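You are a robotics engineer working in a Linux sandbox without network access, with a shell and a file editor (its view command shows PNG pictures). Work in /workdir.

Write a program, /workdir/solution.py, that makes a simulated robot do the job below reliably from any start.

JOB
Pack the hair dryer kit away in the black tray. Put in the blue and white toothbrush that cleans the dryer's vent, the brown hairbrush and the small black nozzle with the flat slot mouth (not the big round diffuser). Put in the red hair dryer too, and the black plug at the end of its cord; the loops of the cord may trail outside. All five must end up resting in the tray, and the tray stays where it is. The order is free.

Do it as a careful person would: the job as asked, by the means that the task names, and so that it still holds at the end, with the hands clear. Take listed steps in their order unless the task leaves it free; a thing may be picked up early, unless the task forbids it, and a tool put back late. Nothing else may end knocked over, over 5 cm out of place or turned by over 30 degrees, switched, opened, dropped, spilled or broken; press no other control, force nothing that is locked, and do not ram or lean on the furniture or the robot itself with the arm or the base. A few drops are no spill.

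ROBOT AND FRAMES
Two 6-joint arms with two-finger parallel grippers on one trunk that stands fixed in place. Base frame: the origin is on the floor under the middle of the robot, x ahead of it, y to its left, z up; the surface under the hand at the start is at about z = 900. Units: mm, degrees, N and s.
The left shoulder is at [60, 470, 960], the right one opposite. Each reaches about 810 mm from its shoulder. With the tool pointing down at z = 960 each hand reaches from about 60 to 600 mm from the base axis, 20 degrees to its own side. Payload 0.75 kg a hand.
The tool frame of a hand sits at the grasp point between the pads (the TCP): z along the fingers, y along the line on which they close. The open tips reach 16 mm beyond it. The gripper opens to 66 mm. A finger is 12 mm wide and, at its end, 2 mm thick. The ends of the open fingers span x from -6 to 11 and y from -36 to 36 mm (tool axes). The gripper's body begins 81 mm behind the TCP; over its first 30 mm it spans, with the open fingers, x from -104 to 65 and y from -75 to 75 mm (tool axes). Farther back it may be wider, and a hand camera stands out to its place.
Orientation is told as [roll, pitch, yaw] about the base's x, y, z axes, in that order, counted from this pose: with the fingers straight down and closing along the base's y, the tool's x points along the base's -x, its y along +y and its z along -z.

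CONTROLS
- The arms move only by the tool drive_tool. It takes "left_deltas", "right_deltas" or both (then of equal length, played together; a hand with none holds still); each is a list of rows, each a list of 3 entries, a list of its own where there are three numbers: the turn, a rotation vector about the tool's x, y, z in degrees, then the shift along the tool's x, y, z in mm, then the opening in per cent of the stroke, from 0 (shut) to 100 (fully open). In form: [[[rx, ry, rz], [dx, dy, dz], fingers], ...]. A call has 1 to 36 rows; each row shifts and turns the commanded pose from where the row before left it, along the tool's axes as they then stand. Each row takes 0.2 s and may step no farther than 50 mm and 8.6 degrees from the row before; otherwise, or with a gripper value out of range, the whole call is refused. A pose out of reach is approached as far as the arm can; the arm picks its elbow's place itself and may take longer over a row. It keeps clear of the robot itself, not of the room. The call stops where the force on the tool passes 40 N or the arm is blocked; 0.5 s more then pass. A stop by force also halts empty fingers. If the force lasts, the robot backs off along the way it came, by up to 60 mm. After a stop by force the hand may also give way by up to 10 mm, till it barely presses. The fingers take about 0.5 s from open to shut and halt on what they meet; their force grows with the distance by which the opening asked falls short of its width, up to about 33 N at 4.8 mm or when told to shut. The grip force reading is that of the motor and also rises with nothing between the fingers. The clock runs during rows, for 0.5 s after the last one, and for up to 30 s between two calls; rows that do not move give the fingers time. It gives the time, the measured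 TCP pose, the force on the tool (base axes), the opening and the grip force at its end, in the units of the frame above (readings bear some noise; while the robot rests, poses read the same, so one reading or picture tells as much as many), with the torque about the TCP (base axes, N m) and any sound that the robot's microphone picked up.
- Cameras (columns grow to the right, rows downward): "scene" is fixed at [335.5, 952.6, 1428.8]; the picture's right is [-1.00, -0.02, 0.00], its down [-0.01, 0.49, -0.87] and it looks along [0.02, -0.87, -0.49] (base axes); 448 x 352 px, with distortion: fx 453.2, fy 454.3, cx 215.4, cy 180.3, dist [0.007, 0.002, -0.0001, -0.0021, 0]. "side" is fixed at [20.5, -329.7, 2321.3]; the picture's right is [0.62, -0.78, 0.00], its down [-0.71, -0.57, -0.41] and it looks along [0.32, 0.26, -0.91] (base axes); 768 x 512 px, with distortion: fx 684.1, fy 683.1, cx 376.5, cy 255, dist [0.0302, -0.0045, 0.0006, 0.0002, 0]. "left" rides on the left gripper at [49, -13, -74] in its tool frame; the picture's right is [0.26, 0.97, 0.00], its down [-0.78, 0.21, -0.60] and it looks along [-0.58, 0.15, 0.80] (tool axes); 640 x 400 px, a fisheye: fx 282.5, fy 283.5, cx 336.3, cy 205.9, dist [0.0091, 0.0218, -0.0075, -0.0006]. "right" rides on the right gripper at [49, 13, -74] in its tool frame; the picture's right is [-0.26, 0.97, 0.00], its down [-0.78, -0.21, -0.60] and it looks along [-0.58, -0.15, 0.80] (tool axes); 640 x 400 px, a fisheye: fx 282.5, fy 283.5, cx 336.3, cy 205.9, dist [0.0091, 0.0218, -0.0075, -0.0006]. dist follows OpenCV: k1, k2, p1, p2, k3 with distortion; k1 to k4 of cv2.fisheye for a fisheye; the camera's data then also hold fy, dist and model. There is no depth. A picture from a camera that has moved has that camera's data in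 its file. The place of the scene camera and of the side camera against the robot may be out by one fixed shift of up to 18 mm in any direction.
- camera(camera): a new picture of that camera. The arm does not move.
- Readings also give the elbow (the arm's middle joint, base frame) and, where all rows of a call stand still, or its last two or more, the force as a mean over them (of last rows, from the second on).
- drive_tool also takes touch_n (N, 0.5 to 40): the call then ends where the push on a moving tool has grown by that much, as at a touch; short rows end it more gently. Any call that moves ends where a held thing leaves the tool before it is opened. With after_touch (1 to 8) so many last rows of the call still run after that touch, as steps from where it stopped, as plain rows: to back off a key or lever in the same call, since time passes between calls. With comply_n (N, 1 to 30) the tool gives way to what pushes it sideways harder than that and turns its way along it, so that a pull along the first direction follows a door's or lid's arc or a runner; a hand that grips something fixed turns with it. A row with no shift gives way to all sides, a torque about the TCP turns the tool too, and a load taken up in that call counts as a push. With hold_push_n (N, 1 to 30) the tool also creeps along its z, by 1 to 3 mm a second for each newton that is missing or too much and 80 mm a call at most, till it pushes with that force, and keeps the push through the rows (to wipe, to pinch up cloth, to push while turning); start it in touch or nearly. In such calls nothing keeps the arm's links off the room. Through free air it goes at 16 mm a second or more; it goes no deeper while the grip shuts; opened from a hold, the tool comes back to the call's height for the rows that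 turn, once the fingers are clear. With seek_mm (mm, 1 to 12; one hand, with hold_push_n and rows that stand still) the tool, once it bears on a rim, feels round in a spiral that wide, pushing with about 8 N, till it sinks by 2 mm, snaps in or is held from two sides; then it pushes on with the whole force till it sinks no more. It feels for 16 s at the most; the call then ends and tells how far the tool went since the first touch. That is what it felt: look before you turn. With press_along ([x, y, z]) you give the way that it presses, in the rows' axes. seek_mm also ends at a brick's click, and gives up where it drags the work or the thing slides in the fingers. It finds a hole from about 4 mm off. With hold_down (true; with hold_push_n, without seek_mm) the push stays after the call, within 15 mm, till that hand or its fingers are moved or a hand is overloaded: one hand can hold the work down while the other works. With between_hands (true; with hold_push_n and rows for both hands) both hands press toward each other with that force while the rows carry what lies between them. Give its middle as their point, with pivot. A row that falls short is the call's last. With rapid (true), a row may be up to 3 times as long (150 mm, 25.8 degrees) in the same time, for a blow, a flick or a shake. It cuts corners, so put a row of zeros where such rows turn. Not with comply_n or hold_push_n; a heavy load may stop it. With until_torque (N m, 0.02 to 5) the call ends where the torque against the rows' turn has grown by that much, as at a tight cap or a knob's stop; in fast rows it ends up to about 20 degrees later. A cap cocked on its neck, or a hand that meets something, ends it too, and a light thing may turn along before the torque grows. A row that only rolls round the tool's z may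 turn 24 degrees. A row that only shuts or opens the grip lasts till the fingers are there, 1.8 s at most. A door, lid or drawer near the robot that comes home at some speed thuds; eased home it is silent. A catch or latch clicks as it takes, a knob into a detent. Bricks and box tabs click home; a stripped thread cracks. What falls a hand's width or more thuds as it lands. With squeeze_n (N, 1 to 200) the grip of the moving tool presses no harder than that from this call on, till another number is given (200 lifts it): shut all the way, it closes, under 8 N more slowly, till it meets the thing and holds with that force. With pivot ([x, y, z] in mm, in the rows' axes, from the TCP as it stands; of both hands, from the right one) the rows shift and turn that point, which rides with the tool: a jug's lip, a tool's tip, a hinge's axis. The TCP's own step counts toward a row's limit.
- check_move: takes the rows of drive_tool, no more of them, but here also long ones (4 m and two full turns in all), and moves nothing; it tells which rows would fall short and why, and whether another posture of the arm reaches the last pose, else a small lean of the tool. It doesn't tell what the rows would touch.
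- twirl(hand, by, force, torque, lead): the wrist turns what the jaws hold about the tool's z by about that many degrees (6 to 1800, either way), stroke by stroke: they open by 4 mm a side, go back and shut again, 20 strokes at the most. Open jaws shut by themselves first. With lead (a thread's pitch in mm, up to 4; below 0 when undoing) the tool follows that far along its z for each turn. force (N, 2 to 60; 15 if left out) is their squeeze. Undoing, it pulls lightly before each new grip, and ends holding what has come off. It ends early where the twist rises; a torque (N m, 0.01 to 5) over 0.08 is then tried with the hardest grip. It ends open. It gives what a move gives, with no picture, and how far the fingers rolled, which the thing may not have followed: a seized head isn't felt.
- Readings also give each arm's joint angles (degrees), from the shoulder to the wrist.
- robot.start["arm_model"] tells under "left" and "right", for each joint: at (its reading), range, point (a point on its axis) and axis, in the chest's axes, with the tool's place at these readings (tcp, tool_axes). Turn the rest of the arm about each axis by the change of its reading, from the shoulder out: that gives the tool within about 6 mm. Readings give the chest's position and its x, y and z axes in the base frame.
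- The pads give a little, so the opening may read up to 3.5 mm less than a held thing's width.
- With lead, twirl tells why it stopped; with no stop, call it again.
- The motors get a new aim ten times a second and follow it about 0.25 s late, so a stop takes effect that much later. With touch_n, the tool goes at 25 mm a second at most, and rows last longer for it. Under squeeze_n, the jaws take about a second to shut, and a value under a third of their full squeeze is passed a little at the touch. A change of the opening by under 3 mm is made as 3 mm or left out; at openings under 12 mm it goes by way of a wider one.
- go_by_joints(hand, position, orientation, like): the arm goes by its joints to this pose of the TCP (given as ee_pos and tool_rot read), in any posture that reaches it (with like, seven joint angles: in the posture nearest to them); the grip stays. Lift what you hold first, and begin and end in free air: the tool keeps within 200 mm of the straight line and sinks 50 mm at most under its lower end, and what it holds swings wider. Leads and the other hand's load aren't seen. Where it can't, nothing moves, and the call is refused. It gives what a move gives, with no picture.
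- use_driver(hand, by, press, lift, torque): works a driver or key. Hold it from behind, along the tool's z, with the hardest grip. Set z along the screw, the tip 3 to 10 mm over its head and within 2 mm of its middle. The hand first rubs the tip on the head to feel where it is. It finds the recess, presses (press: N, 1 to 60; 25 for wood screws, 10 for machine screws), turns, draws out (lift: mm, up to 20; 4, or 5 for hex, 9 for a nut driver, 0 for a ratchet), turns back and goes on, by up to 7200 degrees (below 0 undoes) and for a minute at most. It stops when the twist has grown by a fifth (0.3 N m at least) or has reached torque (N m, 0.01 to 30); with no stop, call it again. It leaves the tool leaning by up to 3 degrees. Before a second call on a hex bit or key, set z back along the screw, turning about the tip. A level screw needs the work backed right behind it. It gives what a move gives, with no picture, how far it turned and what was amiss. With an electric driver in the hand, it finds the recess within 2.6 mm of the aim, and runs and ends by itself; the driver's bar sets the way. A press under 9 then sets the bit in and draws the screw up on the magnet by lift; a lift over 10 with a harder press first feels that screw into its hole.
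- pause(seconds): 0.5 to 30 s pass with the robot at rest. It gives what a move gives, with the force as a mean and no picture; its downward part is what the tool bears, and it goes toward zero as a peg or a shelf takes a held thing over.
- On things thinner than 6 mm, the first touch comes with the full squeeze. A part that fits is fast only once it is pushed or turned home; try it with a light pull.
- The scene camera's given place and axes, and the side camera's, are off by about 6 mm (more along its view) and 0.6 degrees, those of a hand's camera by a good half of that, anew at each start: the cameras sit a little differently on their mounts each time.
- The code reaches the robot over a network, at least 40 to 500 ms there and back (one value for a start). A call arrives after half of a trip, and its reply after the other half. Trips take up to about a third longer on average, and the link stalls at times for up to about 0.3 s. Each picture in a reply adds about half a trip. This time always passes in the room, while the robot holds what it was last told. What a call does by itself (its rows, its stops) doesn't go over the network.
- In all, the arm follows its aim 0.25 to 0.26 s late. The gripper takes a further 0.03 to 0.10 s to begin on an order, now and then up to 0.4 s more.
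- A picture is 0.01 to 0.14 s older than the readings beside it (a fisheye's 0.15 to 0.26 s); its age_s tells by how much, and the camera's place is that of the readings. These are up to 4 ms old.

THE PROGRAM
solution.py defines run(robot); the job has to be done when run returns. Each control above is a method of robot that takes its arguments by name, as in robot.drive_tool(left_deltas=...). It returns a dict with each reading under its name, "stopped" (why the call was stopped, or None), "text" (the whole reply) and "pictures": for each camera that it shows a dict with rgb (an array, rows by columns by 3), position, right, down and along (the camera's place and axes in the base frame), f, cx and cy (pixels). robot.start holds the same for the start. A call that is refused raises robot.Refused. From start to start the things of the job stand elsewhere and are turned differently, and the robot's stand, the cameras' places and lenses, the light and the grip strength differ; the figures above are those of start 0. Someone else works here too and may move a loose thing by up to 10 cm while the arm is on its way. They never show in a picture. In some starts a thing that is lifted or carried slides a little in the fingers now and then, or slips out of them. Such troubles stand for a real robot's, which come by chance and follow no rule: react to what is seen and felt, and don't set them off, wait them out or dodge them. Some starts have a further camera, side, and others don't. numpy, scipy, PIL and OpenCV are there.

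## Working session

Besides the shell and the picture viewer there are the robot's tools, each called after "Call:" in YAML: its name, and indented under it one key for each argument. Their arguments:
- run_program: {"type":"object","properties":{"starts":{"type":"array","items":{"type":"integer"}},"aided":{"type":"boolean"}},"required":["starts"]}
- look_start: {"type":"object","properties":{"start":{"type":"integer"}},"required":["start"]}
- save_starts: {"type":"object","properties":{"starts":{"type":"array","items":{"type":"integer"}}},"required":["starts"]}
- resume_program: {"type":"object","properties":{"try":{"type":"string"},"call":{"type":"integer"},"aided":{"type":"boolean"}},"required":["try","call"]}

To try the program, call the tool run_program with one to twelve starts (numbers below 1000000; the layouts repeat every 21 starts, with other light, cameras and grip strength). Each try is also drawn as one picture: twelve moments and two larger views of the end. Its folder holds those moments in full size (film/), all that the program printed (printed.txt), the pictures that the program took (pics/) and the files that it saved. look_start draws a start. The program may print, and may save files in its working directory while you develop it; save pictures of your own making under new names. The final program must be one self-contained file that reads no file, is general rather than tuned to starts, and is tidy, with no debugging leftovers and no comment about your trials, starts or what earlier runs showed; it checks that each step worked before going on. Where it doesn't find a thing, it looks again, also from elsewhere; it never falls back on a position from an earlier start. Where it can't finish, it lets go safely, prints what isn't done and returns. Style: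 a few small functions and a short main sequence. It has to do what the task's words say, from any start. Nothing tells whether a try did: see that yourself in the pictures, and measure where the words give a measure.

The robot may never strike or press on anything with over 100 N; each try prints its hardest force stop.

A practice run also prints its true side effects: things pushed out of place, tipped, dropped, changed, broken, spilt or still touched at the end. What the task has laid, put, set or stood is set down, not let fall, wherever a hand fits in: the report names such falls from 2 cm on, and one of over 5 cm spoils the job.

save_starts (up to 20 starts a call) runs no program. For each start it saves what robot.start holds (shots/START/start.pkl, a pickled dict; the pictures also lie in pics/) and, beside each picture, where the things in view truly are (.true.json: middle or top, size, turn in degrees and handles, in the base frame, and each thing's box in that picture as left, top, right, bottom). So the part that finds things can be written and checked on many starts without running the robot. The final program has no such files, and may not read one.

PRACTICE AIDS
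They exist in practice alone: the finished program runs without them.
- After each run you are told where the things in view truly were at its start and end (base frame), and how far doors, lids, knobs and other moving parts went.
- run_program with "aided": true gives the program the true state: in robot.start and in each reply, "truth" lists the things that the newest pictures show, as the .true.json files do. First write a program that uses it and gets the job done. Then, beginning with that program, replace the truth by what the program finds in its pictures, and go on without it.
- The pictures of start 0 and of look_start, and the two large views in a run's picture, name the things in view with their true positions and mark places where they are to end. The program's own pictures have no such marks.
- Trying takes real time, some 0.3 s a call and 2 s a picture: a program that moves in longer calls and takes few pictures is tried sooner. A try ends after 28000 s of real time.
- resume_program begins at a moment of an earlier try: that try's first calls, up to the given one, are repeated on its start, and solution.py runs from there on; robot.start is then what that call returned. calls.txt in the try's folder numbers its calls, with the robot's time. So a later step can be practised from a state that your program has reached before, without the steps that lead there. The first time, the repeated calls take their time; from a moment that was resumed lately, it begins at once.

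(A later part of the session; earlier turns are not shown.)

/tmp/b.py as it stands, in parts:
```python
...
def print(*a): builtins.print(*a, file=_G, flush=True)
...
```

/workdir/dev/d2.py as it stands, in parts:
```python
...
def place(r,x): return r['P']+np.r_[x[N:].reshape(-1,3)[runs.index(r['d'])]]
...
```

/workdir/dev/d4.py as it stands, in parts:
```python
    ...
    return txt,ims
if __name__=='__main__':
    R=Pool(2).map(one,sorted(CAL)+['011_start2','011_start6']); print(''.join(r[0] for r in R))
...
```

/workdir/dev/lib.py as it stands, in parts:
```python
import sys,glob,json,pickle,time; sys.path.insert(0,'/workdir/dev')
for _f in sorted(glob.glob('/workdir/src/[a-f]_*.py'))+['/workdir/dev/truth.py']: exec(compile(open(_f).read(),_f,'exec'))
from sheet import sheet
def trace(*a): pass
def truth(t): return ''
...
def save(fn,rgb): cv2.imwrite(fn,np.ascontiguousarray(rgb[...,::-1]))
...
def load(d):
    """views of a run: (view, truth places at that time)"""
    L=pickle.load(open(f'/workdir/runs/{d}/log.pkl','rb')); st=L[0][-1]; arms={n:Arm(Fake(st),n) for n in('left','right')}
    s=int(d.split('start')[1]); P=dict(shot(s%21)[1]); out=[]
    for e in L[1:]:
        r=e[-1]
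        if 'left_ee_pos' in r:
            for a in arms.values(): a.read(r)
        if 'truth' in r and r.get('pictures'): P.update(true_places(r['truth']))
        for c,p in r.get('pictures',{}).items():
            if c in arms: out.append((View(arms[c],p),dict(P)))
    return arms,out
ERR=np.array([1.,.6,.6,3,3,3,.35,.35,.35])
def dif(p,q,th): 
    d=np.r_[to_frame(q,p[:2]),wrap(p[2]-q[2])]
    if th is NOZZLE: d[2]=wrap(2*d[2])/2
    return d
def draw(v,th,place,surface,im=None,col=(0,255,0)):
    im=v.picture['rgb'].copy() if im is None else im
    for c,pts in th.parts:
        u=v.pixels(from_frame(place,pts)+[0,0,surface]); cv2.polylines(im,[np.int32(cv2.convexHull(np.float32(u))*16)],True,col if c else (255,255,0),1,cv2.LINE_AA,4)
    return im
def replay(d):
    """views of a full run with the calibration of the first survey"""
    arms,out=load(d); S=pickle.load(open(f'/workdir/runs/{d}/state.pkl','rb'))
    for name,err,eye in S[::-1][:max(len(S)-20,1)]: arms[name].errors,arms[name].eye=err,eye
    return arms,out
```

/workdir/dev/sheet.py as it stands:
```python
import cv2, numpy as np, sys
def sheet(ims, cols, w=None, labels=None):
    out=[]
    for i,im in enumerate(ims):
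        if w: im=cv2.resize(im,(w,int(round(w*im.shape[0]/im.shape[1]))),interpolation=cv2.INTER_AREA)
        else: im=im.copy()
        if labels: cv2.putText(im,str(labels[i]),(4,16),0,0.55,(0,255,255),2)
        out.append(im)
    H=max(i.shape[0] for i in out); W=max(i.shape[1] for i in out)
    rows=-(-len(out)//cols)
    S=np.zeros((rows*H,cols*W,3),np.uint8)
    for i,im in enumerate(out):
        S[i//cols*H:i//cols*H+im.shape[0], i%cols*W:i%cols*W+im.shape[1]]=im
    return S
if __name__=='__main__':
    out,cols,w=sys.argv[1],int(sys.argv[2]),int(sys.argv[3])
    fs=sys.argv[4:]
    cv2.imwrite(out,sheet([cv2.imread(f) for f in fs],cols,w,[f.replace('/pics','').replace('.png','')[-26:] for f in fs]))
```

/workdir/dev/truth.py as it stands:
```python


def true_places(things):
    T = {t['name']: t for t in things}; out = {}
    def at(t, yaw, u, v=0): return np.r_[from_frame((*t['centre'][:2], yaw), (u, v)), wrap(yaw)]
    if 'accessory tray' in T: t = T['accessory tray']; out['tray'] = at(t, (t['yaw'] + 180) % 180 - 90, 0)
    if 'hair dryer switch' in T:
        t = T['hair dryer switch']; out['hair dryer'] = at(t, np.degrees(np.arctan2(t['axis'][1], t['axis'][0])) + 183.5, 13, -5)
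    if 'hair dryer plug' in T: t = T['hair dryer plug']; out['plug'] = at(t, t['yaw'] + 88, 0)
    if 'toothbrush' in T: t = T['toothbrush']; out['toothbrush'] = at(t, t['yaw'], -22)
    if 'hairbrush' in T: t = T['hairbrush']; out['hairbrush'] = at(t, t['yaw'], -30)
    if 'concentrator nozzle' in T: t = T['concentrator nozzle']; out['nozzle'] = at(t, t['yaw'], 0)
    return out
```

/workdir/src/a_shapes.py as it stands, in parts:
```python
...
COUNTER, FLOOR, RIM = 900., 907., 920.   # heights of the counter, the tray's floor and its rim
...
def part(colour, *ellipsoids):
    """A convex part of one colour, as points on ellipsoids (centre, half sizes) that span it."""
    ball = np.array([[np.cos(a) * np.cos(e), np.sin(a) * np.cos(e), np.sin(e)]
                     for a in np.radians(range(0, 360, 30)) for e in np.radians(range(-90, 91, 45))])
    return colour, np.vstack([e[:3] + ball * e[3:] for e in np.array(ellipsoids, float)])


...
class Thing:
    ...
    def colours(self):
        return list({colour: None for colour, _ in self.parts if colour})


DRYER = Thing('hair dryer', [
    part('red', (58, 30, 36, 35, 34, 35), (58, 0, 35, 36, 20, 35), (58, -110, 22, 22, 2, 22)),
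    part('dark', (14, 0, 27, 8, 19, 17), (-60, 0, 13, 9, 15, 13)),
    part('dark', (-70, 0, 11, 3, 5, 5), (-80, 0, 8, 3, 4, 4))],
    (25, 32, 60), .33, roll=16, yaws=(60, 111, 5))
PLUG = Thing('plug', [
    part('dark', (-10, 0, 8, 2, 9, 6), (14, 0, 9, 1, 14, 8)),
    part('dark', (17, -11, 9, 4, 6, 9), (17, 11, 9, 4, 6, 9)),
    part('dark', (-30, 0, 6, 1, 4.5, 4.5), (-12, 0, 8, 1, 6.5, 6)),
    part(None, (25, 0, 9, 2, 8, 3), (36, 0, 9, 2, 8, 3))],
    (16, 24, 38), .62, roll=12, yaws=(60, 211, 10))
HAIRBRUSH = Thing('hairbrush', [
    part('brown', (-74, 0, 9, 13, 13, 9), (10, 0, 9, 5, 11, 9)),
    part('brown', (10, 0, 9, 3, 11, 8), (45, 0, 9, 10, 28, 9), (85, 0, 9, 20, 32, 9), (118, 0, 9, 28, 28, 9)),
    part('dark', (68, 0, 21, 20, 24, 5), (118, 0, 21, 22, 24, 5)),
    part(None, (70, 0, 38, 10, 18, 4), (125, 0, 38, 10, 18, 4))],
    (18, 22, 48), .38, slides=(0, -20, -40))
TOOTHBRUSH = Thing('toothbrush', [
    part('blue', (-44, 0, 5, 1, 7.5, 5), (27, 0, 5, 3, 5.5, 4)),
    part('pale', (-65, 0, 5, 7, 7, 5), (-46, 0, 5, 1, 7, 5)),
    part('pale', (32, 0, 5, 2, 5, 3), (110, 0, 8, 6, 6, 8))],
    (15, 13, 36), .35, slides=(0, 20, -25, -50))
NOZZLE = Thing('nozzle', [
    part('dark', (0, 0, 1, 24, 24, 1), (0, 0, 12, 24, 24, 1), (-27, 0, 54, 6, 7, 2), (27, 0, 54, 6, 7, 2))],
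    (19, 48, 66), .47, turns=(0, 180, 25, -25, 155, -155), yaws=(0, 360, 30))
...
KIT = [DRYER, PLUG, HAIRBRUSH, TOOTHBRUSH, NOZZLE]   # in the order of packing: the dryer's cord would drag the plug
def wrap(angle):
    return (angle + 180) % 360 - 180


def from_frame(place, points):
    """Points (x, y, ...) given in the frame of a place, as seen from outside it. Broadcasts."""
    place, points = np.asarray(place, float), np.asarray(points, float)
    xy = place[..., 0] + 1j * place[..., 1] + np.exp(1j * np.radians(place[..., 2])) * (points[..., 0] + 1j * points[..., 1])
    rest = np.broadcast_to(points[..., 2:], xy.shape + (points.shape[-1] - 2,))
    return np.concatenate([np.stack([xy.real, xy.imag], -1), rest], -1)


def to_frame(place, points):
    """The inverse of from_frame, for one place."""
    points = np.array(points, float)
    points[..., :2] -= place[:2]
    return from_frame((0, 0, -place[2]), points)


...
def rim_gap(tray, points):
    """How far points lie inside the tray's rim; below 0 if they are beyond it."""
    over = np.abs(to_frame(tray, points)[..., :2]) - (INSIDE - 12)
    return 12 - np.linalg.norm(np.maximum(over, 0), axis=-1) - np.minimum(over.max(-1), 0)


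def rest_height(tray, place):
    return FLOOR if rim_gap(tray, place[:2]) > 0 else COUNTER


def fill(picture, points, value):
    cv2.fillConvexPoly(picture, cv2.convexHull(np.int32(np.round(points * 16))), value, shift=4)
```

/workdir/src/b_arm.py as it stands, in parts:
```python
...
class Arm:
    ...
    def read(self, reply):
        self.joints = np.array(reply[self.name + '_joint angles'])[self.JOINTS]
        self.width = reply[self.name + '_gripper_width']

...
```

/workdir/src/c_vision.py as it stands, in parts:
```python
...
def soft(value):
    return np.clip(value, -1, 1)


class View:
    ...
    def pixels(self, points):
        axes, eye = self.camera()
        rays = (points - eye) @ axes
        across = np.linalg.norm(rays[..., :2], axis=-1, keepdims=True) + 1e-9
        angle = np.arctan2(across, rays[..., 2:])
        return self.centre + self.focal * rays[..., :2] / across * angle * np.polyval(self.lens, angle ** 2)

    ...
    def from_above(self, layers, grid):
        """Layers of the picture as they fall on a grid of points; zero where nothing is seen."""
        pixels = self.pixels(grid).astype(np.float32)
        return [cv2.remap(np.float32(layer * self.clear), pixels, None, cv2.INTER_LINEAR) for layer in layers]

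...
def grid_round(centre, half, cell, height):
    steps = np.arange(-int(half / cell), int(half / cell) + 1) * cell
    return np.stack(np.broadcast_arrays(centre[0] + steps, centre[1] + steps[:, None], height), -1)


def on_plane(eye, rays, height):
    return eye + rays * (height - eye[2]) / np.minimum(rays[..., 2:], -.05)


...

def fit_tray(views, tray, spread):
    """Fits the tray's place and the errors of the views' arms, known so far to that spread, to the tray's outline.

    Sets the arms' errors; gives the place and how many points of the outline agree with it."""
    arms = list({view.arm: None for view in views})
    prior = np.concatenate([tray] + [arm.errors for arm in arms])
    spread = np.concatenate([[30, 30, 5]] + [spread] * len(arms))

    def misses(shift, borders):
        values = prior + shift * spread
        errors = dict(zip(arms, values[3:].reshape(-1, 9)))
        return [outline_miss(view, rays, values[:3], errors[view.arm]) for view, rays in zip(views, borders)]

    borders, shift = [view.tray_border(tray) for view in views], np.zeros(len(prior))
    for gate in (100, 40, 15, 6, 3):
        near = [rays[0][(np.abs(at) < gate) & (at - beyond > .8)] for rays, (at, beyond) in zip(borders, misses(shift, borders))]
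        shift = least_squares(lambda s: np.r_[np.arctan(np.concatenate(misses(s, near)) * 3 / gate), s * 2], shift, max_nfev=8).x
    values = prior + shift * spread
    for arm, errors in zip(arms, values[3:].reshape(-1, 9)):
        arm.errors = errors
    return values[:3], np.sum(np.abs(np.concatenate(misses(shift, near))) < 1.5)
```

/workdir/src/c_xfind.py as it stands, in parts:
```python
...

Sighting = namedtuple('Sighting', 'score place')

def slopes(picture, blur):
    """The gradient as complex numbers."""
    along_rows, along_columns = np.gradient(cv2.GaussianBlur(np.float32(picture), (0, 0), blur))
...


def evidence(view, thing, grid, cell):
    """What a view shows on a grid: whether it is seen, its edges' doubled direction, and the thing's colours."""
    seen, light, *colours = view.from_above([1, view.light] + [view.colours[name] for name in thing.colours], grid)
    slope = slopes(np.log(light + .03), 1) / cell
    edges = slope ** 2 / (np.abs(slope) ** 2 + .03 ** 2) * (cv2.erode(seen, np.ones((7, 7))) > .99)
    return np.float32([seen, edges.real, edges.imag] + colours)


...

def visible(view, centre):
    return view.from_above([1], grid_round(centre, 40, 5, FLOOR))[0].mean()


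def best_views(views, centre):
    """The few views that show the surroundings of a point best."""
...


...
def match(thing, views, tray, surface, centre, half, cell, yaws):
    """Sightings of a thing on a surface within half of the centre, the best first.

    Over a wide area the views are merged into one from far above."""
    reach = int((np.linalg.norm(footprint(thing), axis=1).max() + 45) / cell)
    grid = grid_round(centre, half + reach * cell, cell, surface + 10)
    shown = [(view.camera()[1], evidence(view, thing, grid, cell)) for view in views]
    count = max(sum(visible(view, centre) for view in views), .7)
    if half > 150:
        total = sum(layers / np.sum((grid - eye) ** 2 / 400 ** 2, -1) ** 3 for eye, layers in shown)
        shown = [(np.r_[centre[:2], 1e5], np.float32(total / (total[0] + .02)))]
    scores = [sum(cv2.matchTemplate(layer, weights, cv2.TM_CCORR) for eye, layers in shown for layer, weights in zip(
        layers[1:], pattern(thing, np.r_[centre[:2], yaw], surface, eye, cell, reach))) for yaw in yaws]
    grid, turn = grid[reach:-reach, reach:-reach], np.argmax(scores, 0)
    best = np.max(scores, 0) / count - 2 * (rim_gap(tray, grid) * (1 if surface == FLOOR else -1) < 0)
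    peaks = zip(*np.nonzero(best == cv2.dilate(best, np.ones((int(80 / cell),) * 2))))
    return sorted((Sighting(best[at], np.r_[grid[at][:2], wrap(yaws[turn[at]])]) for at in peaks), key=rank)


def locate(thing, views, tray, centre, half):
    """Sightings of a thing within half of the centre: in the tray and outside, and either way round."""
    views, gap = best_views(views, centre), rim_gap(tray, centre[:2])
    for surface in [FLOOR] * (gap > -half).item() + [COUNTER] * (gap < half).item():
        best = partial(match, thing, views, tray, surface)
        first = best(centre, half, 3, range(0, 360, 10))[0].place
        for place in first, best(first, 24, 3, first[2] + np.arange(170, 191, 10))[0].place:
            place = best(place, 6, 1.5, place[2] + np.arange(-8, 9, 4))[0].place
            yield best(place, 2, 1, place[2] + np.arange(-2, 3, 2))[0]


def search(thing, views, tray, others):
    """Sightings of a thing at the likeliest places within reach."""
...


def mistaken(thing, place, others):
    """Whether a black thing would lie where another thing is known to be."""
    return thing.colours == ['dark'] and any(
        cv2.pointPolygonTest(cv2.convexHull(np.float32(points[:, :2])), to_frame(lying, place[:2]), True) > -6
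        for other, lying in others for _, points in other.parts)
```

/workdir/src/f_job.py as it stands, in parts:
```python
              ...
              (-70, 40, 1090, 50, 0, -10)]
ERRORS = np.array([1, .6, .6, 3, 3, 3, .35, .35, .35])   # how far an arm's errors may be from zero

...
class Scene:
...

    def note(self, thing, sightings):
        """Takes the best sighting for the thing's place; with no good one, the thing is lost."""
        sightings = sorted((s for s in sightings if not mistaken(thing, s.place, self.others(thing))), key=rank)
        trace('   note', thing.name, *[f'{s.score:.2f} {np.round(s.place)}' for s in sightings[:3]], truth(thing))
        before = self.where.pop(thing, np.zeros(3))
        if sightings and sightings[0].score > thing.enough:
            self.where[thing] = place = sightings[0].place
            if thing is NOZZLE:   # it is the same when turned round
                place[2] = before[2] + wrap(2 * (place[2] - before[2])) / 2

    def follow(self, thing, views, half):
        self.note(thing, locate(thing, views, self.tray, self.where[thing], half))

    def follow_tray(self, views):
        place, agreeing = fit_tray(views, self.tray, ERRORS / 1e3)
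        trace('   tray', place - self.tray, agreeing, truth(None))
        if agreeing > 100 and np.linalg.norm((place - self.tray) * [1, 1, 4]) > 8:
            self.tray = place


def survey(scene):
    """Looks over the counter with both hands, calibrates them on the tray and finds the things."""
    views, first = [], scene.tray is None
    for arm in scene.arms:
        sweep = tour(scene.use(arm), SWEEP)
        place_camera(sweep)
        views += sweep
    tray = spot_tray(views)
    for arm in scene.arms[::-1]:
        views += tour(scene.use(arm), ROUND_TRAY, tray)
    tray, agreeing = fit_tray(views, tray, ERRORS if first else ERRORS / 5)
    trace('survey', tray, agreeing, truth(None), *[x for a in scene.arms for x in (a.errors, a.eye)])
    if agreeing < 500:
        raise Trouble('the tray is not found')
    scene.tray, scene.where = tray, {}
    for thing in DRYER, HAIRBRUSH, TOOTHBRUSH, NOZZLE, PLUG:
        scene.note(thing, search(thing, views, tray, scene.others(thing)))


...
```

View /workdir/v/a.png

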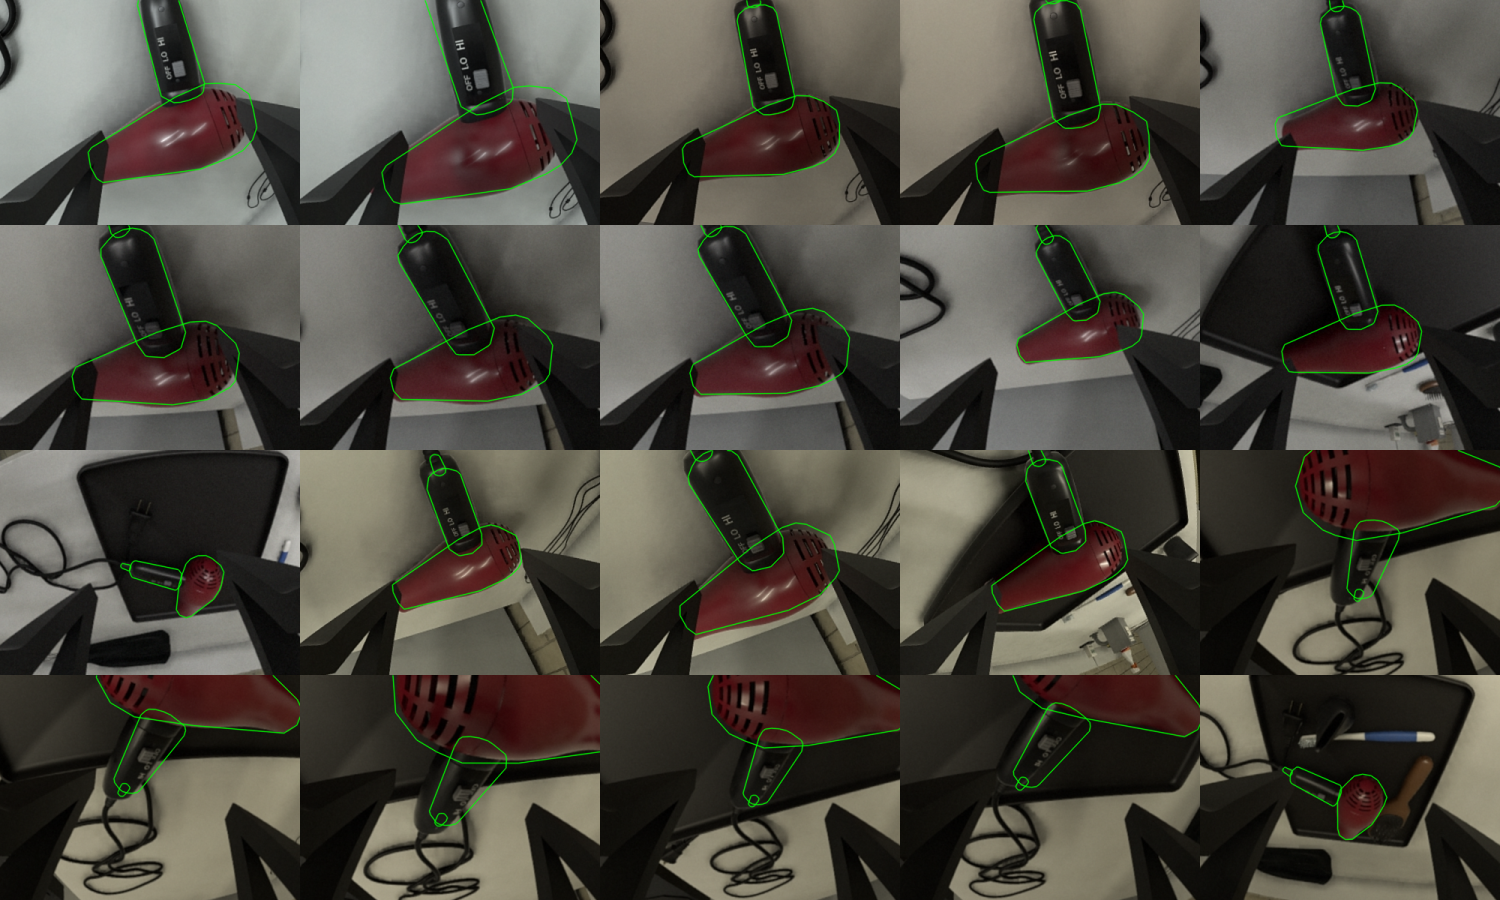

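```bash
cd /workdir; python - <<'EOF'
s=open('src/a_shapes.py').read()
a=s.index("    part('red'"); b=s.index("    (25, 32, 60)")
s=s[:a]+"""    part('red', (53, 25, 35, 37, 37, 35), (58, -5, 33, 37, 18, 34), (72, -104, 19, 20, 2, 19)),
    part('dark', (16, 0, 27, 6, 19, 17), (-57, 0, 14, 9, 15, 14)),
    part('dark', (-67, 0, 12, 3, 5, 5), (-78, 0, 9, 3, 4, 4))],
"""+s[b:]
open('src/a_shapes.py','w').write(s)
s=open('dev/truth.py').read()
s=s.replace("183.5, 13, -5)","182, 9, -5)")
open('dev/truth.py','w').write(s)
EOF
cat > dev/k1.py <<'EOF'
from lib import *
import lib
d=sys.argv[1]; arms,out=replay(d); ids=list(map(int,sys.argv[2:]))
t,n=fit_tray([v for v,_ in out[:20]],out[0][1]['tray'],ERR/1e3)
ims=[]
for i in ids:
    v,P=out[i]; cell=1
    g=grid_round(t,210,cell,FLOOR+10)
    seen,L=v.from_above([1,v.light],g)
    m=np.float32((seen>.99)&(L<.45)&(rim_gap(t,g)>4))
    lg=np.log(L+.03)
    fl=cv2.GaussianBlur(lg*m,(0,0),25/cell)/(cv2.GaussianBlur(m,(0,0),25/cell)+1e-6)
    dim=soft((fl-lg)/.25)*(seen>.99)*(rim_gap(t,g)>4)
    im=np.uint8(128-127*dim)[::-1,::-1].T[...,None].repeat(3,2)
    ims.append(np.ascontiguousarray(im))
save('/workdir/v/'+d[-1]+'.png',sheet(ims,4,340,ids))
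EOF
cd dev; export OMP_NUM_THREADS=1; python k1.py 011_start2 36 37 49 50 53 54 55 57; python k1.py 011_start6 53 54 65 66 68 69 81 82; python -c "
import cv2,numpy as np
cv2.imwrite('/workdir/v/a.png',np.vstack([cv2.imread('/workdir/v/2.png'),cv2.imread('/workdir/v/6.png')]))"
```

```text
(no output)
```

View /workdir/v/a.png

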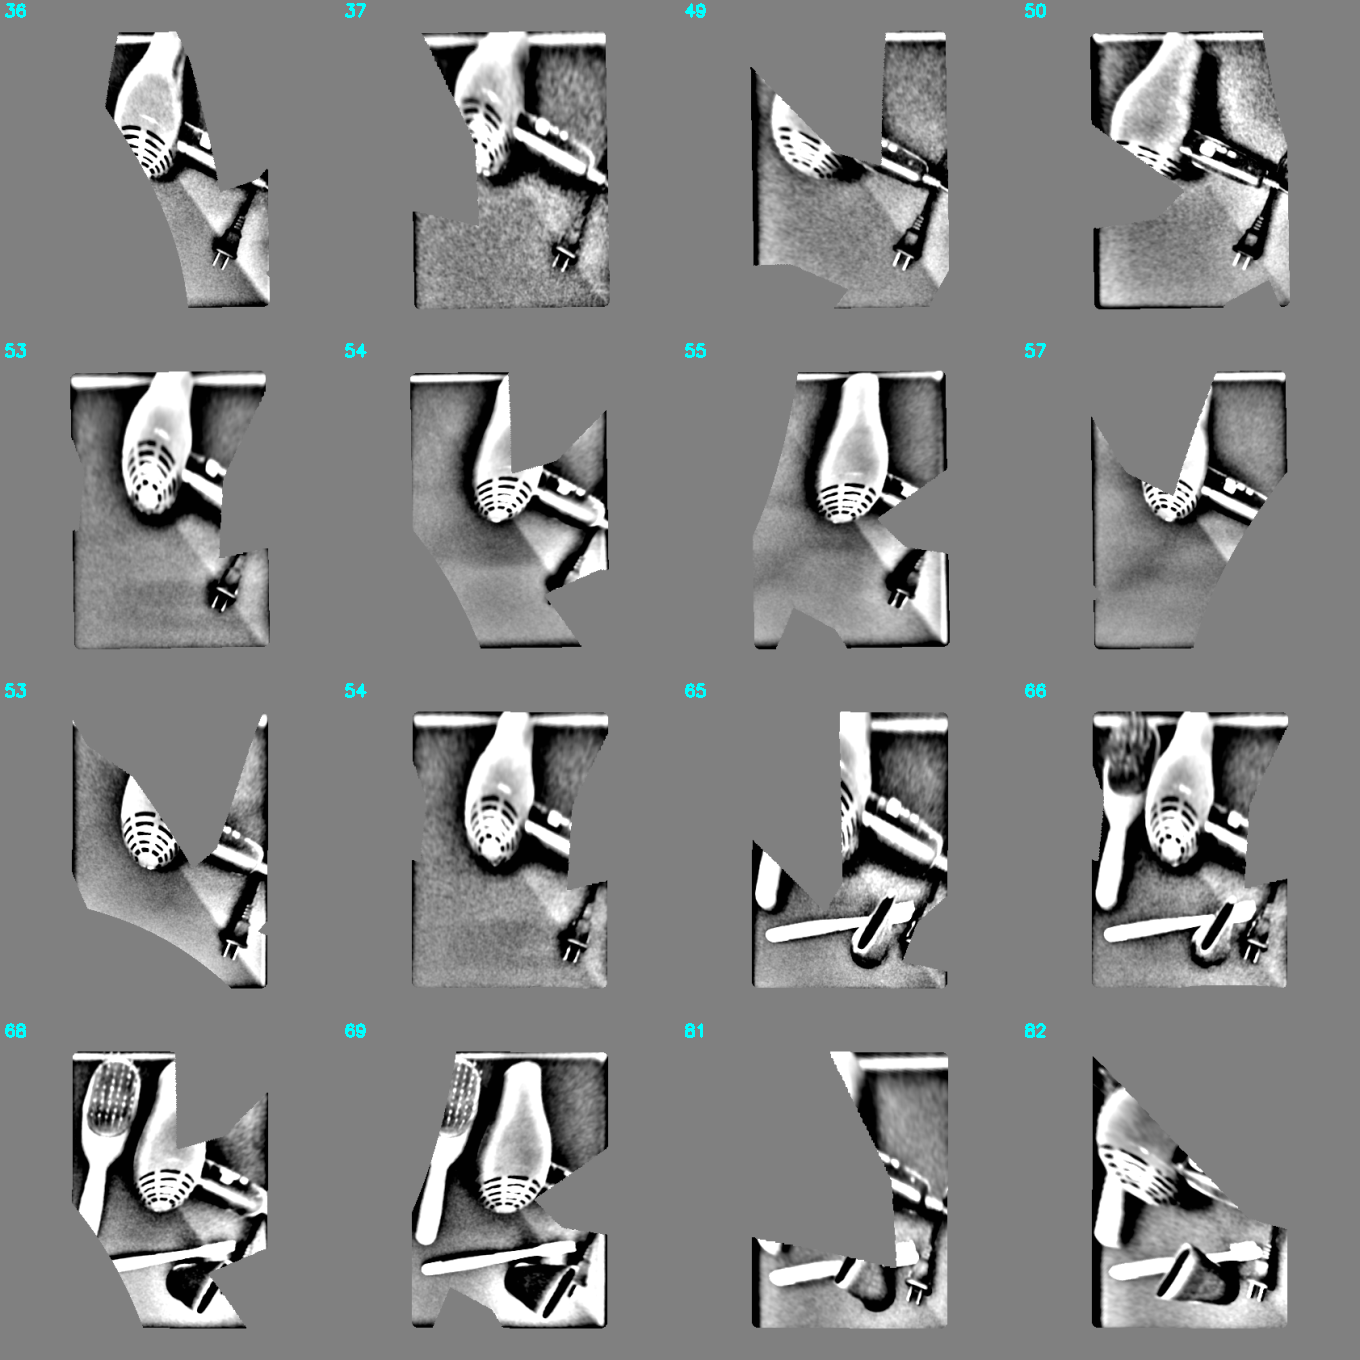

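```bash
cd /workdir/dev; cat > k2.py <<'EOF'
from lib import *
arms,V=replay('011_start6'); t,n=fit_tray([v for v,_ in V[:20]],V[0][1]['tray'],ERR/1e3)
ims=[]
for rng,c in (range(71,91),(470,-170,-156)),(range(71,91),(532,244,-2)),(range(31,51),(346,-42,-158)),(range(0,20),(427,-40,-178)):
    for v in best_views([V[i][0] for i in rng],c):
        im=draw(v,PLUG,np.array(c,float),900); u=np.int32(v.pixels(np.r_[c[:2],905.])); im=cv2.getRectSubPix(im,(120,120),tuple(map(float,u)))
        raw=cv2.getRectSubPix(v.picture['rgb'],(120,120),tuple(map(float,u)))
        ims+= [cv2.resize(x,None,fx=2,fy=2,interpolation=cv2.INTER_CUBIC) for x in (raw,im)]
save('/workdir/v/a.png',sheet(ims,6))
EOF
python k2.py
```

```text
(no output)
```

View /workdir/v/a.png

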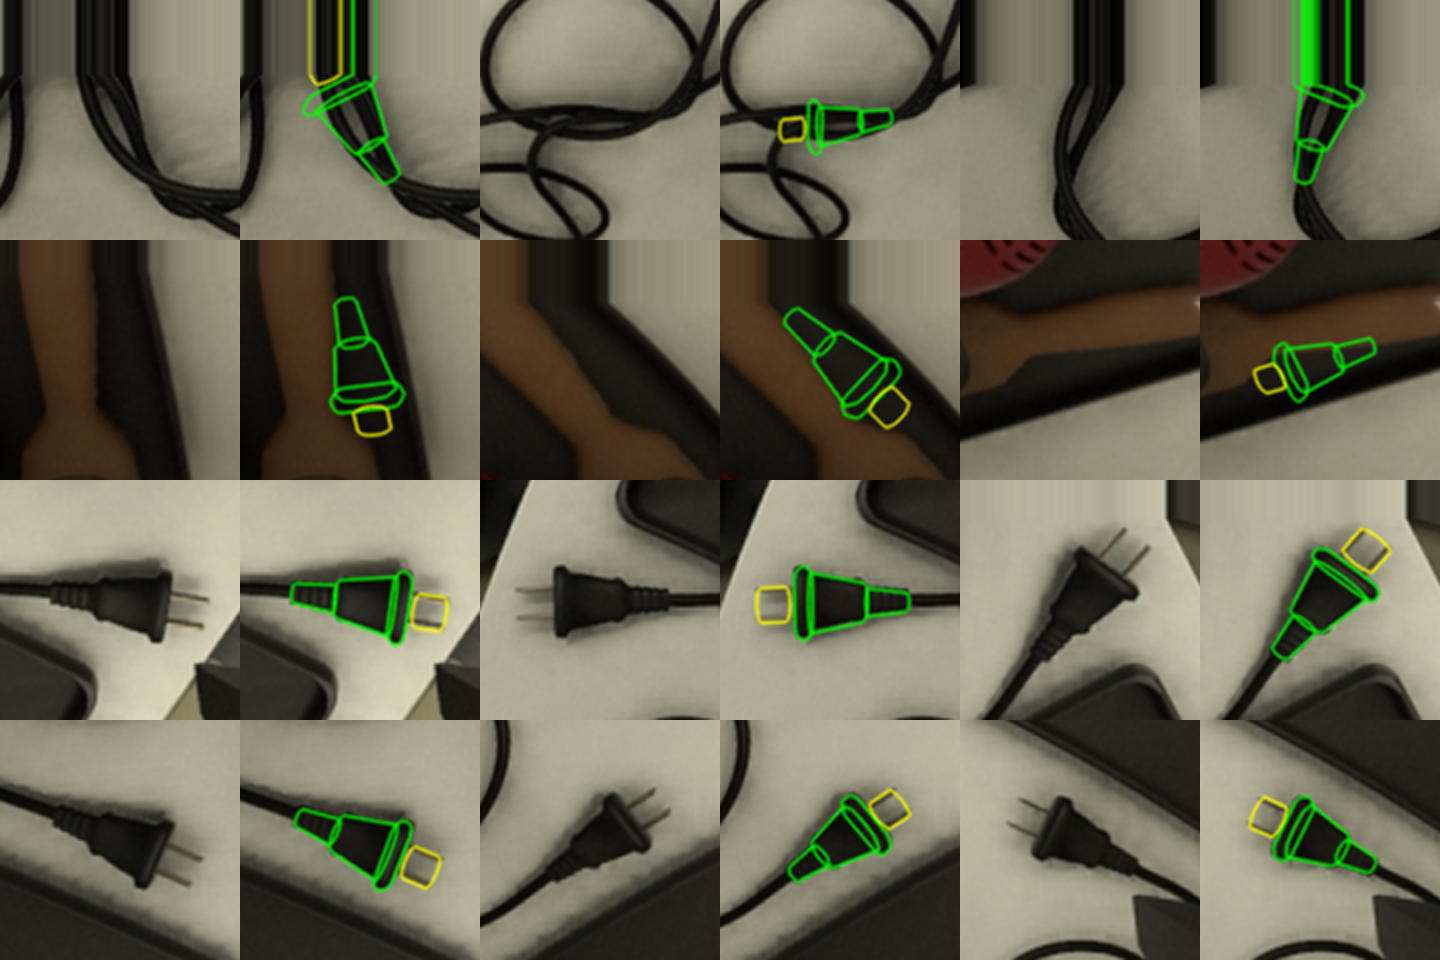

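```bash
cd /workdir; cp src/c_xfind.py /tmp/c_xfind_old.py; python - <<'EOF'
s=open('src/c_xfind.py').read()
a=s.index("def evidence"); b=s.index("def visible")
s=s[:a]+'''def evidence(view, thing, tray, grid, cell):
    """What a view shows on a grid: whether it is seen, its edges' doubled direction, and the thing's colours."""
    seen, light, *colours = view.from_above([1, view.light] + [view.colours[name] for name in thing.colours], grid)
    level, sure = np.log(light + .03), cv2.erode(seen, np.ones((7, 7))) > .99
    if thing.black and grid[0, 0, 2] > FLOOR + 5:   # in the tray it is only a little darker than the floor round it
        sure &= rim_gap(tray, grid) > 4
        floor = np.float32(sure & (light < .45))
        around = cv2.GaussianBlur(level * floor, (0, 0), 20 / cell) / (cv2.GaussianBlur(floor, (0, 0), 20 / cell) + 1e-6)
        colours = [soft((around - level) / .25) * floor]
    slope = slopes(level, 1) / cell
    edges = slope ** 2 / (np.abs(slope) ** 2 + EPS ** 2) * sure
    return np.float32([seen, edges.real, edges.imag] + colours)


EPS, WE, WA, PINS = .03, .4, .3, 0


def pattern(thing, place, surface, eye, cell, reach):
    """The weights for the layers of evidence, for a thing as it is seen from the eye."""
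    labels, size = np.zeros((2 * reach + 1,) * 2, np.uint8), 2 * int(7 / cell) + 1
    for colour, points in thing.parts:
        shadow = on_plane(eye, from_frame(place, points) + [0, 0, surface] - eye, surface + 10)
        if colour or PINS or thing is not PLUG:
            fill(labels, (shadow[:, :2] - place[:2]) / cell + reach, 1 + thing.colours.index(colour) if colour else 255)
    areas = [np.uint8(labels == 1 + k) for k in range(len(thing.colours))]
    rings = [cv2.dilate(area, np.ones((size, size))) * (labels == 0) for area in areas]
    edges = sum(slope ** 2 / (np.abs(slope) + 1e-6) for slope in (slopes(area, .7) for area in areas))
    edges *= cv2.dilate(np.uint8(labels == 255), np.ones((3, 3))) == 0
    edges *= WE / np.abs(edges).sum()
    return np.float32([edges.real, edges.imag] + [
        weight * (area / (area.sum() + 1) - ring / (ring.sum() + 1)) for weight, area, ring in zip((WA, .07), areas, rings)])


'''+s[b:]
s=s.replace("evidence(view, thing, grid, cell)) for","evidence(view, thing, tray, grid, cell)) for").replace("thing.colours == ['dark'] and any","thing.black and any")
open('src/c_xfind.py','w').write(s)
s=open('src/a_shapes.py').read()
s=s.replace('''if colour})
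''','''if colour})

    @property
    def black(self):
        return self.colours == ['dark']
''')
open('src/a_shapes.py','w').write(s)
EOF
cat > dev/k3.py <<'EOF'
import lib
from lib import *
from multiprocessing import Pool
CASES={'011_start2':[(PLUG,[36,37]),(PLUG,[36]),(PLUG,[53,54,55,56]),(PLUG,[48,49,50,51]),(PLUG,range(0,20))],'011_start6':[(PLUG,[53,54]),(PLUG,[67,68,69,70]),(PLUG,range(71,91)),(PLUG,range(31,51)),(NOZZLE,[65,66]),(NOZZLE,[67,68,69,70]),(NOZZLE,range(71,91))]}
def one(d):
    arms,V=replay(d); t,n=fit_tray([v for v,_ in V[:20]],V[0][1]['tray'],ERR/1e3); txt=''
    for th,ids in CASES[d]:
        P=V[ids[-1]][1]; p=P[th.name]; p=np.r_[from_frame(t,to_frame(P['tray'],p[:2])),p[2]]; vs=[V[i][0] for i in ids]; txt+=f'{d[-3:]} {th.name:6s} {ids[0]:3d}'
        others=[(o,P[o.name]) for o in KIT if o is not th and o.name in P]
        for lib.EPS,lib.WE,lib.WA,lib.PINS in (.03,.4,.3,1),(.03,.4,.3,0),(.015,.4,.3,0),(.03,.7,0,0),(.03,0,.6,0):
            f=sorted(locate(th,vs,t,p,12),key=rank)[0]; bv=best_views(vs,p); s=rest_height(t,p)
            g=[x for x in match(th,bv,t,s,p,150,3,range(0,360,10)) if np.linalg.norm(x.place[:2]-p[:2])>25 and not mistaken(th,x.place,others)][:2]
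            g=max([y for x in g for y in locate(th,vs,t,x.place,9)],key=lambda x:x.score)
            txt+=f' | {f.score:.2f} {str(np.int32(dif(f.place,p,th))):16s} {g.score:.2f}@{np.linalg.norm(g.place[:2]-p[:2]):3.0f}'
        txt+='\n'
    return txt
if __name__=='__main__': print(''.join(Pool(2).map(one,sorted(CASES))))
EOF
cd dev; export OMP_NUM_THREADS=1; time python k3.py
```

```text
rt2 plug    36 | 0.35 [-2  0  0]       0.20@172 | 0.32 [-2  0  0]       0.15@ 74 | 0.34 [-2  0  0]       0.27@154 | 0.28 [-8  0  0]       0.19@ 68 | 0.34 [-2  0 -4]       0.41@152
rt2 plug    36 | 0.54 [-3  0  0]       0.27@124 | 0.50 [-7  0  0]       0.38@173 | 0.52 [-4  0  0]       0.27@ 65 | 0.42 [-3  0  0]       0.19@ 70 | 0.59 [-6 -1  0]       0.47@151
rt2 plug    53 | 0.35 [-1 -9  2]       0.32@ 63 | 0.32 [-2 -9 -2]       0.30@ 68 | 0.33 [-2 -9 -2]       0.26@129 | 0.22 [-3 -3 -2]       0.17@ 57 | 0.43 [ -1 -10   4]    0.42@ 69
rt2 plug    48 | 0.30 [-6  5 -2]       0.31@153 | 0.30 [-7  1 -2]       0.30@153 | 0.32 [-7  4 -4]       0.31@153 | 0.32 [-2  0  6]       0.23@ 66 | 0.40 [-31   1   4]    0.40@ 31
rt2 plug     0 | 0.89 [-3  0  2]       0.55@149 | 0.89 [-3  0  2]       0.52@149 | 0.89 [-3  0  2]       0.52@154 | 0.58 [-3  0  2]       0.35@133 | 1.12 [-3  0  2]       0.66@152
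rt6 plug    53 | 0.31 [-6 -7  5]       0.30@235 | 0.30 [-6 -6  5]       0.42@ 53 | 0.31 [-6 -6  5]       0.44@ 53 | 0.28 [-6  0 -7]       0.21@ 45 | 0.39 [ 0 -6  7]       0.57@ 53
rt6 plug    67 | 0.29 [ -43   -8 -179] 0.25@155 | 0.27 [-44  -6 175]    0.22@119 | 0.28 [ -43   -8 -179] 0.21@133 | 0.16 [-5 -1 -5]       0.22@115 | 0.30 [-36  -7 177]    0.56@195
rt6 plug    71 | 0.25 [-6 10  5]       0.16@140 | 0.22 [14 13  1]       0.29@192 | 0.26 [-7  9  3]       0.30@192 | 0.21 [-7  3  3]       0.22@172 | 0.36 [ 4 14  7]       0.42@194
rt6 plug    31 | 0.82 [-3  0  1]       0.67@169 | 0.83 [-3  0  1]       0.62@169 | 0.84 [-3  0  1]       0.62@169 | 0.58 [-2  0  1]       0.32@169 | 1.02 [-3  0  1]       0.87@170
rt6 nozzle  65 | 0.23 [14  8 10]       0.24@104 | 0.23 [14  8 10]       0.24@104 | 0.25 [13  5 10]       0.26@104 | 0.29 [  4   3 -32]    0.20@ 49 | 0.24 [12  8 10]       0.36@120
rt6 nozzle  67 | 0.33 [ 0 -3  2]       0.38@144 | 0.33 [ 0 -3  2]       0.38@144 | 0.35 [ 2 -3  0]       0.40@144 | 0.27 [-1 -5  0]       0.16@ 77 | 0.35 [ 0 -6  6]       0.18@ 87
rt6 nozzle  71 | 0.34 [ 2 -3 -2]       0.32@146 | 0.34 [ 2 -3 -2]       0.32@146 | 0.36 [ 2 -3 -2]       0.35@148 | 0.31 [ 1 -3 -2]       0.17@ 67 | 0.35 [ 0 -6  6]       0.22@ 94

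real	0m42.244s
user	1m10.756s
sys	0m1.520s
```

```bash
cd /workdir; python - <<'EOF'
s=open('src/c_xfind.py').read()
s=s.replace("EPS, WE, WA, PINS = .03, .4, .3, 0","EPS, WE, WA, PINS = .03, .4, .3, 0")
s=s.replace("""    edges *= WE / np.abs(edges).sum()
""","""    edges *= (.65 if thing.black else .4) / np.abs(edges).sum()
""").replace("zip((WA, .07), areas, rings)","zip((.12 if thing.black else .3, .07), areas, rings)")
s=s.replace("""    best = np.max(scores, 0) / count - 2 * (rim_gap(tray, grid) * (1 if surface == FLOOR else -1) < 0)
""","""    best = np.max(scores, 0) / count - 2 * (((rim_gap(tray, grid) > 0) != (surface == FLOOR)) | (grid[..., 0] < FRONT))
""")
s=s.replace("""Sighting = namedtuple""","""FRONT = 200.   # what is nearer than this belongs to the robot
Sighting = namedtuple""")
open('src/c_xfind.py','w').write(s)
s=open('src/c_vision.py').read()
s=s.replace("def fit_tray(views, tray, spread):","def fit_tray(views, tray, spread, gates=(100, 40, 15, 6, 3)):").replace("for gate in (100, 40, 15, 6, 3):","for gate in gates:")
open('src/c_vision.py','w').write(s)
s=open('src/f_job.py').read()
a=s.index("    def note"); b=s.index("def survey")
s=s[:a]+'''    def note(self, thing, sightings):
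        """Takes the best sighting for the thing's place; with no good one, the thing is lost."""
        sightings = sorted((s for s in sightings if not mistaken(thing, s.place, self.others(thing))), key=rank)
        trace('   note', thing.name, *[f'{s.score:.2f} {np.round(s.place)}' for s in sightings[:3]], truth(thing))
        before = self.where.pop(thing, np.zeros(3))
        for score, place in sightings:
            if score > (FAINT if thing.black and rest_height(self.tray, place) == FLOOR else thing.enough):
                if thing is NOZZLE:   # it is the same when turned round
                    place[2] = before[2] + wrap(2 * (place[2] - before[2])) / 2
                self.where[thing] = place
                break

    def follow(self, thing, views, half):
        self.note(thing, locate(thing, views, self.tray, self.where[thing], half))

    def follow_tray(self, views):
        stayed, moved = fit_tray(views, self.tray, ERRORS / 1e3, (6, 3)), fit_tray(views, self.tray, ERRORS / 1e3)
        trace('   tray', stayed[0] - self.tray, stayed[1], moved[0] - self.tray, moved[1], truth(None))
        if moved[1] > max(1.3 * stayed[1], 150):
            self.tray = moved[0]


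'''+s[b:]
s=s.replace("""    scene.tray, scene.where = tray, {}
    for thing in DRYER, HAIRBRUSH, TOOTHBRUSH, NOZZLE, PLUG:
        scene.note(thing, search(thing, views, tray, scene.others(thing)))
""","""    scene.tray = tray
    for thing in DRYER, HAIRBRUSH, TOOTHBRUSH, NOZZLE, PLUG:
        if thing not in scene.where:
            scene.note(thing, search(thing, views, tray, scene.others(thing)))
""")
s=s.replace("ERRORS = np.array","FAINT = .1   # the score from which a black thing counts as seen in the black tray\nERRORS = np.array")
open('src/f_job.py','w').write(s)
s=open('src/c_xfind.py').read()
s=s.replace("""        first = best(centre, half, 3, range(0, 360, 10))[0].place
""","""        first = best(centre, min(half, 36) if thing.black and surface == FLOOR and gap > 0 else half, 3, range(0, 360, 10))[0].place
""")
open('src/c_xfind.py','w').write(s)
EOF
cat > dev/s1.py <<'EOF'
from lib import *
from multiprocessing import Pool
CAL=pickle.load(open('cal.pkl','rb'))
def one(d):
    if d in CAL:
        arms,V=load(d); t,C=CAL[d]
        for n,a in arms.items(): a.errors,a.eye=C[n]
        vs=[v for v,_ in V if v.arm.name=='left'][:8]+[v for v,_ in V if v.arm.name=='right'][:6]
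    else:
        arms,V=replay(d); vs=[v for v,_ in V[:20]]; t,n=fit_tray(vs,V[0][1]['tray'],ERR/1e3)
    P=V[0][1]; txt=''
    for th in KIT:
        if th.name.split()[-1] not in sys.argv[2:]: continue
        S=sorted(search(th,vs,t,[(o,P[o.name]) for o in KIT if o is not th]),key=rank)
        ok=[s for s in S if np.linalg.norm(s.place[:2]-P[th.name][:2])<35 and abs(dif(s.place,P[th.name],th)[2])<40]
        bad=[s for s in S if not any(s is o for o in ok)]
        txt+=f'{th.name:10s} {d[-3:]} '+' '.join(f'{s.score:.2f} {dif(s.place,P[th.name],th)}' for s in ok[:1])+'  FALSE '+' '.join(f'{s.score:.2f} {s.place}' for s in bad[:2])+'\n'
    return txt
if __name__=='__main__':
    ds=sorted(x[14:] for x in glob.glob('/workdir/runs/'+sys.argv[1]))
    print(''.join(sorted(''.join(Pool(2).map(one,ds,1)).splitlines(True))))
EOF
cd dev; export OMP_NUM_THREADS=1; time python s1.py '01*' plug nozzle dryer
```

```text
hair dryer 105 0.78 [14.3 -6.7 -3.2]  FALSE 0.28 [ 626. -468.  106.] 0.14 [ 629.  -332.5  116. ]
hair dryer 108 0.66 [2.8 1.4 2.8]  FALSE 0.36 [ 628. -549.  100.] 0.29 [ 678.  -386.5  -72. ]
hair dryer 109 1.02 [-2.1 -2.2 -0.5]  FALSE 0.35 [ 714.  -390.5  -90. ] 0.31 [ 683.5 -492.5  120. ]
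hair dryer 113 0.86 [ 1.1 24.2 -4.5]  FALSE 0.36 [ 730. -416.  114.] 0.27 [ 699. -433.  122.]
hair dryer 114 1.03 [-6.8 15.6  3.5]  FALSE 0.31 [ 701.5 -479.5  120. ] 0.24 [ 771. -374. -166.]
hair dryer 116 0.92 [ 5.9 -0.8 -4.5]  FALSE 0.30 [ 677.  -460.5  104. ] 0.12 [ 678. -321.  130.]
hair dryer 121 0.71 [ 3.9  4.2 -1.2]  FALSE 0.45 [ 649.  -531.5  102. ] 0.18 [ 301.2  -98.3 -176. ]
hair dryer 123 0.84 [-1.3 10.9  2.8]  FALSE 0.30 [ 632.5 -445.5  106. ] 0.11 [ 318.3  239.3 -170. ]
hair dryer rt2 0.72 [-4.2  9.1 -3.2]  FALSE 0.36 [ 643. -534.  116.] 0.11 [517.  360.5 -64. ]
hair dryer rt6 0.59 [-1.2  2.  -4.5]  FALSE 0.41 [ 698. -445.  128.] 0.15 [360.8 240.2  74. ]
nozzle     105 0.53 [ 3.  13.1 -2. ]  FALSE 0.35 [ 416. -279.  -34.] 0.33 [ 231. -469.   -4.]
nozzle     108 0.66 [ 1.3 -0.7 -1. ]  FALSE 0.37 [ 233.5 -465.    -2. ] 0.31 [ 233. -465.  170.]
nozzle     109 0.69 [-2.  -3.5 -2. ]  FALSE 0.42 [ 230.  -468.5   -2. ] 0.36 [ 230. -468.  170.]
nozzle     113 0.58 [ 3.  -4.4  4. ]  FALSE 0.40 [ 249. -462.    0.] 0.40 [ 249. -462. -180.]
nozzle     114 0.49 [ 5.7  0.2 -5. ]  FALSE 0.40 [ 253. -460.    6.] 0.40 [ 253. -460. -174.]
nozzle     116 0.67 [ 4.4  3.  -1. ]  FALSE 0.44 [ 237.5 -460.5   -2. ] 0.44 [ 237.5 -460.5  178. ]
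nozzle     121 0.65 [ 3.3 -2.   3. ]  FALSE 0.29 [ 223.5 -460.   -10. ] 0.24 [ 389.5 -328.5  110. ]
nozzle     123 0.61 [ 0.3 -1.1  1. ]  FALSE 0.39 [ 420.5 -268.5  -36. ] 0.30 [ 243.5 -457.5  -10. ]
nozzle     rt2 0.69 [-8.5  0.2  1. ]  FALSE 0.24 [610.5 551.5  34. ] 0.24 [ 610.5  551.5 -146. ]
nozzle     rt6 0.75 [-1.5  0.1  0. ]  FALSE 0.27 [675.  644.5  12. ] 0.27 [ 675.   644.5 -168. ]
plug       105 0.64 [-13.   10.5   2. ]  FALSE 0.34 [ 510.5 -130.   108. ] 0.28 [ 445. -211.  -12.]
plug       108 0.74 [-5.5 -1.5  2. ]  FALSE 0.39 [653.7 142.  104. ] 0.39 [ 244. -174.   98.]
plug       109 0.67 [0.5 2.  0. ]  FALSE 0.39 [ 552. -226. -102.] 0.33 [ 483.  -254.5 -176. ]
plug       113 0.66 [-12.5  -7.    2. ]  FALSE 0.38 [ 511.5 -254.5  -38. ] 0.37 [ 561. -176. -108.]
plug       114 0.67 [-8.5 -7.5  4. ]  FALSE 0.36 [ 565.5 -221.  -100. ] 0.33 [ 232. -361.  106.]
plug       116 0.63 [-6.5  5.   0. ]  FALSE 0.40 [ 242.5 -480.    68. ] 0.39 [ 560.5 -194.  -100. ]
plug       121 0.64 [0.  2.5 2. ]  FALSE 0.43 [ 238.5 -195.    98. ] 0.37 [ 429.  -302.5 -172. ]
plug       123 0.68 [-8. -3.  2.]  FALSE 0.38 [ 447.5 -256.5  -38. ] 0.32 [ 314.3  256.8 -162. ]
plug       rt2 0.76 [-0.5 -3.5  2. ]  FALSE 0.38 [645.5 151.  104. ] 0.37 [285.5 146.5  80. ]
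plug       rt6 0.72 [-1.   0.5  2. ]  FALSE 0.41 [ 552.5 -185.  -104. ] 0.39 [700.3 236.2 108. ]

real	1m27.801s
user	2m47.408s
sys	0m2.423s
```

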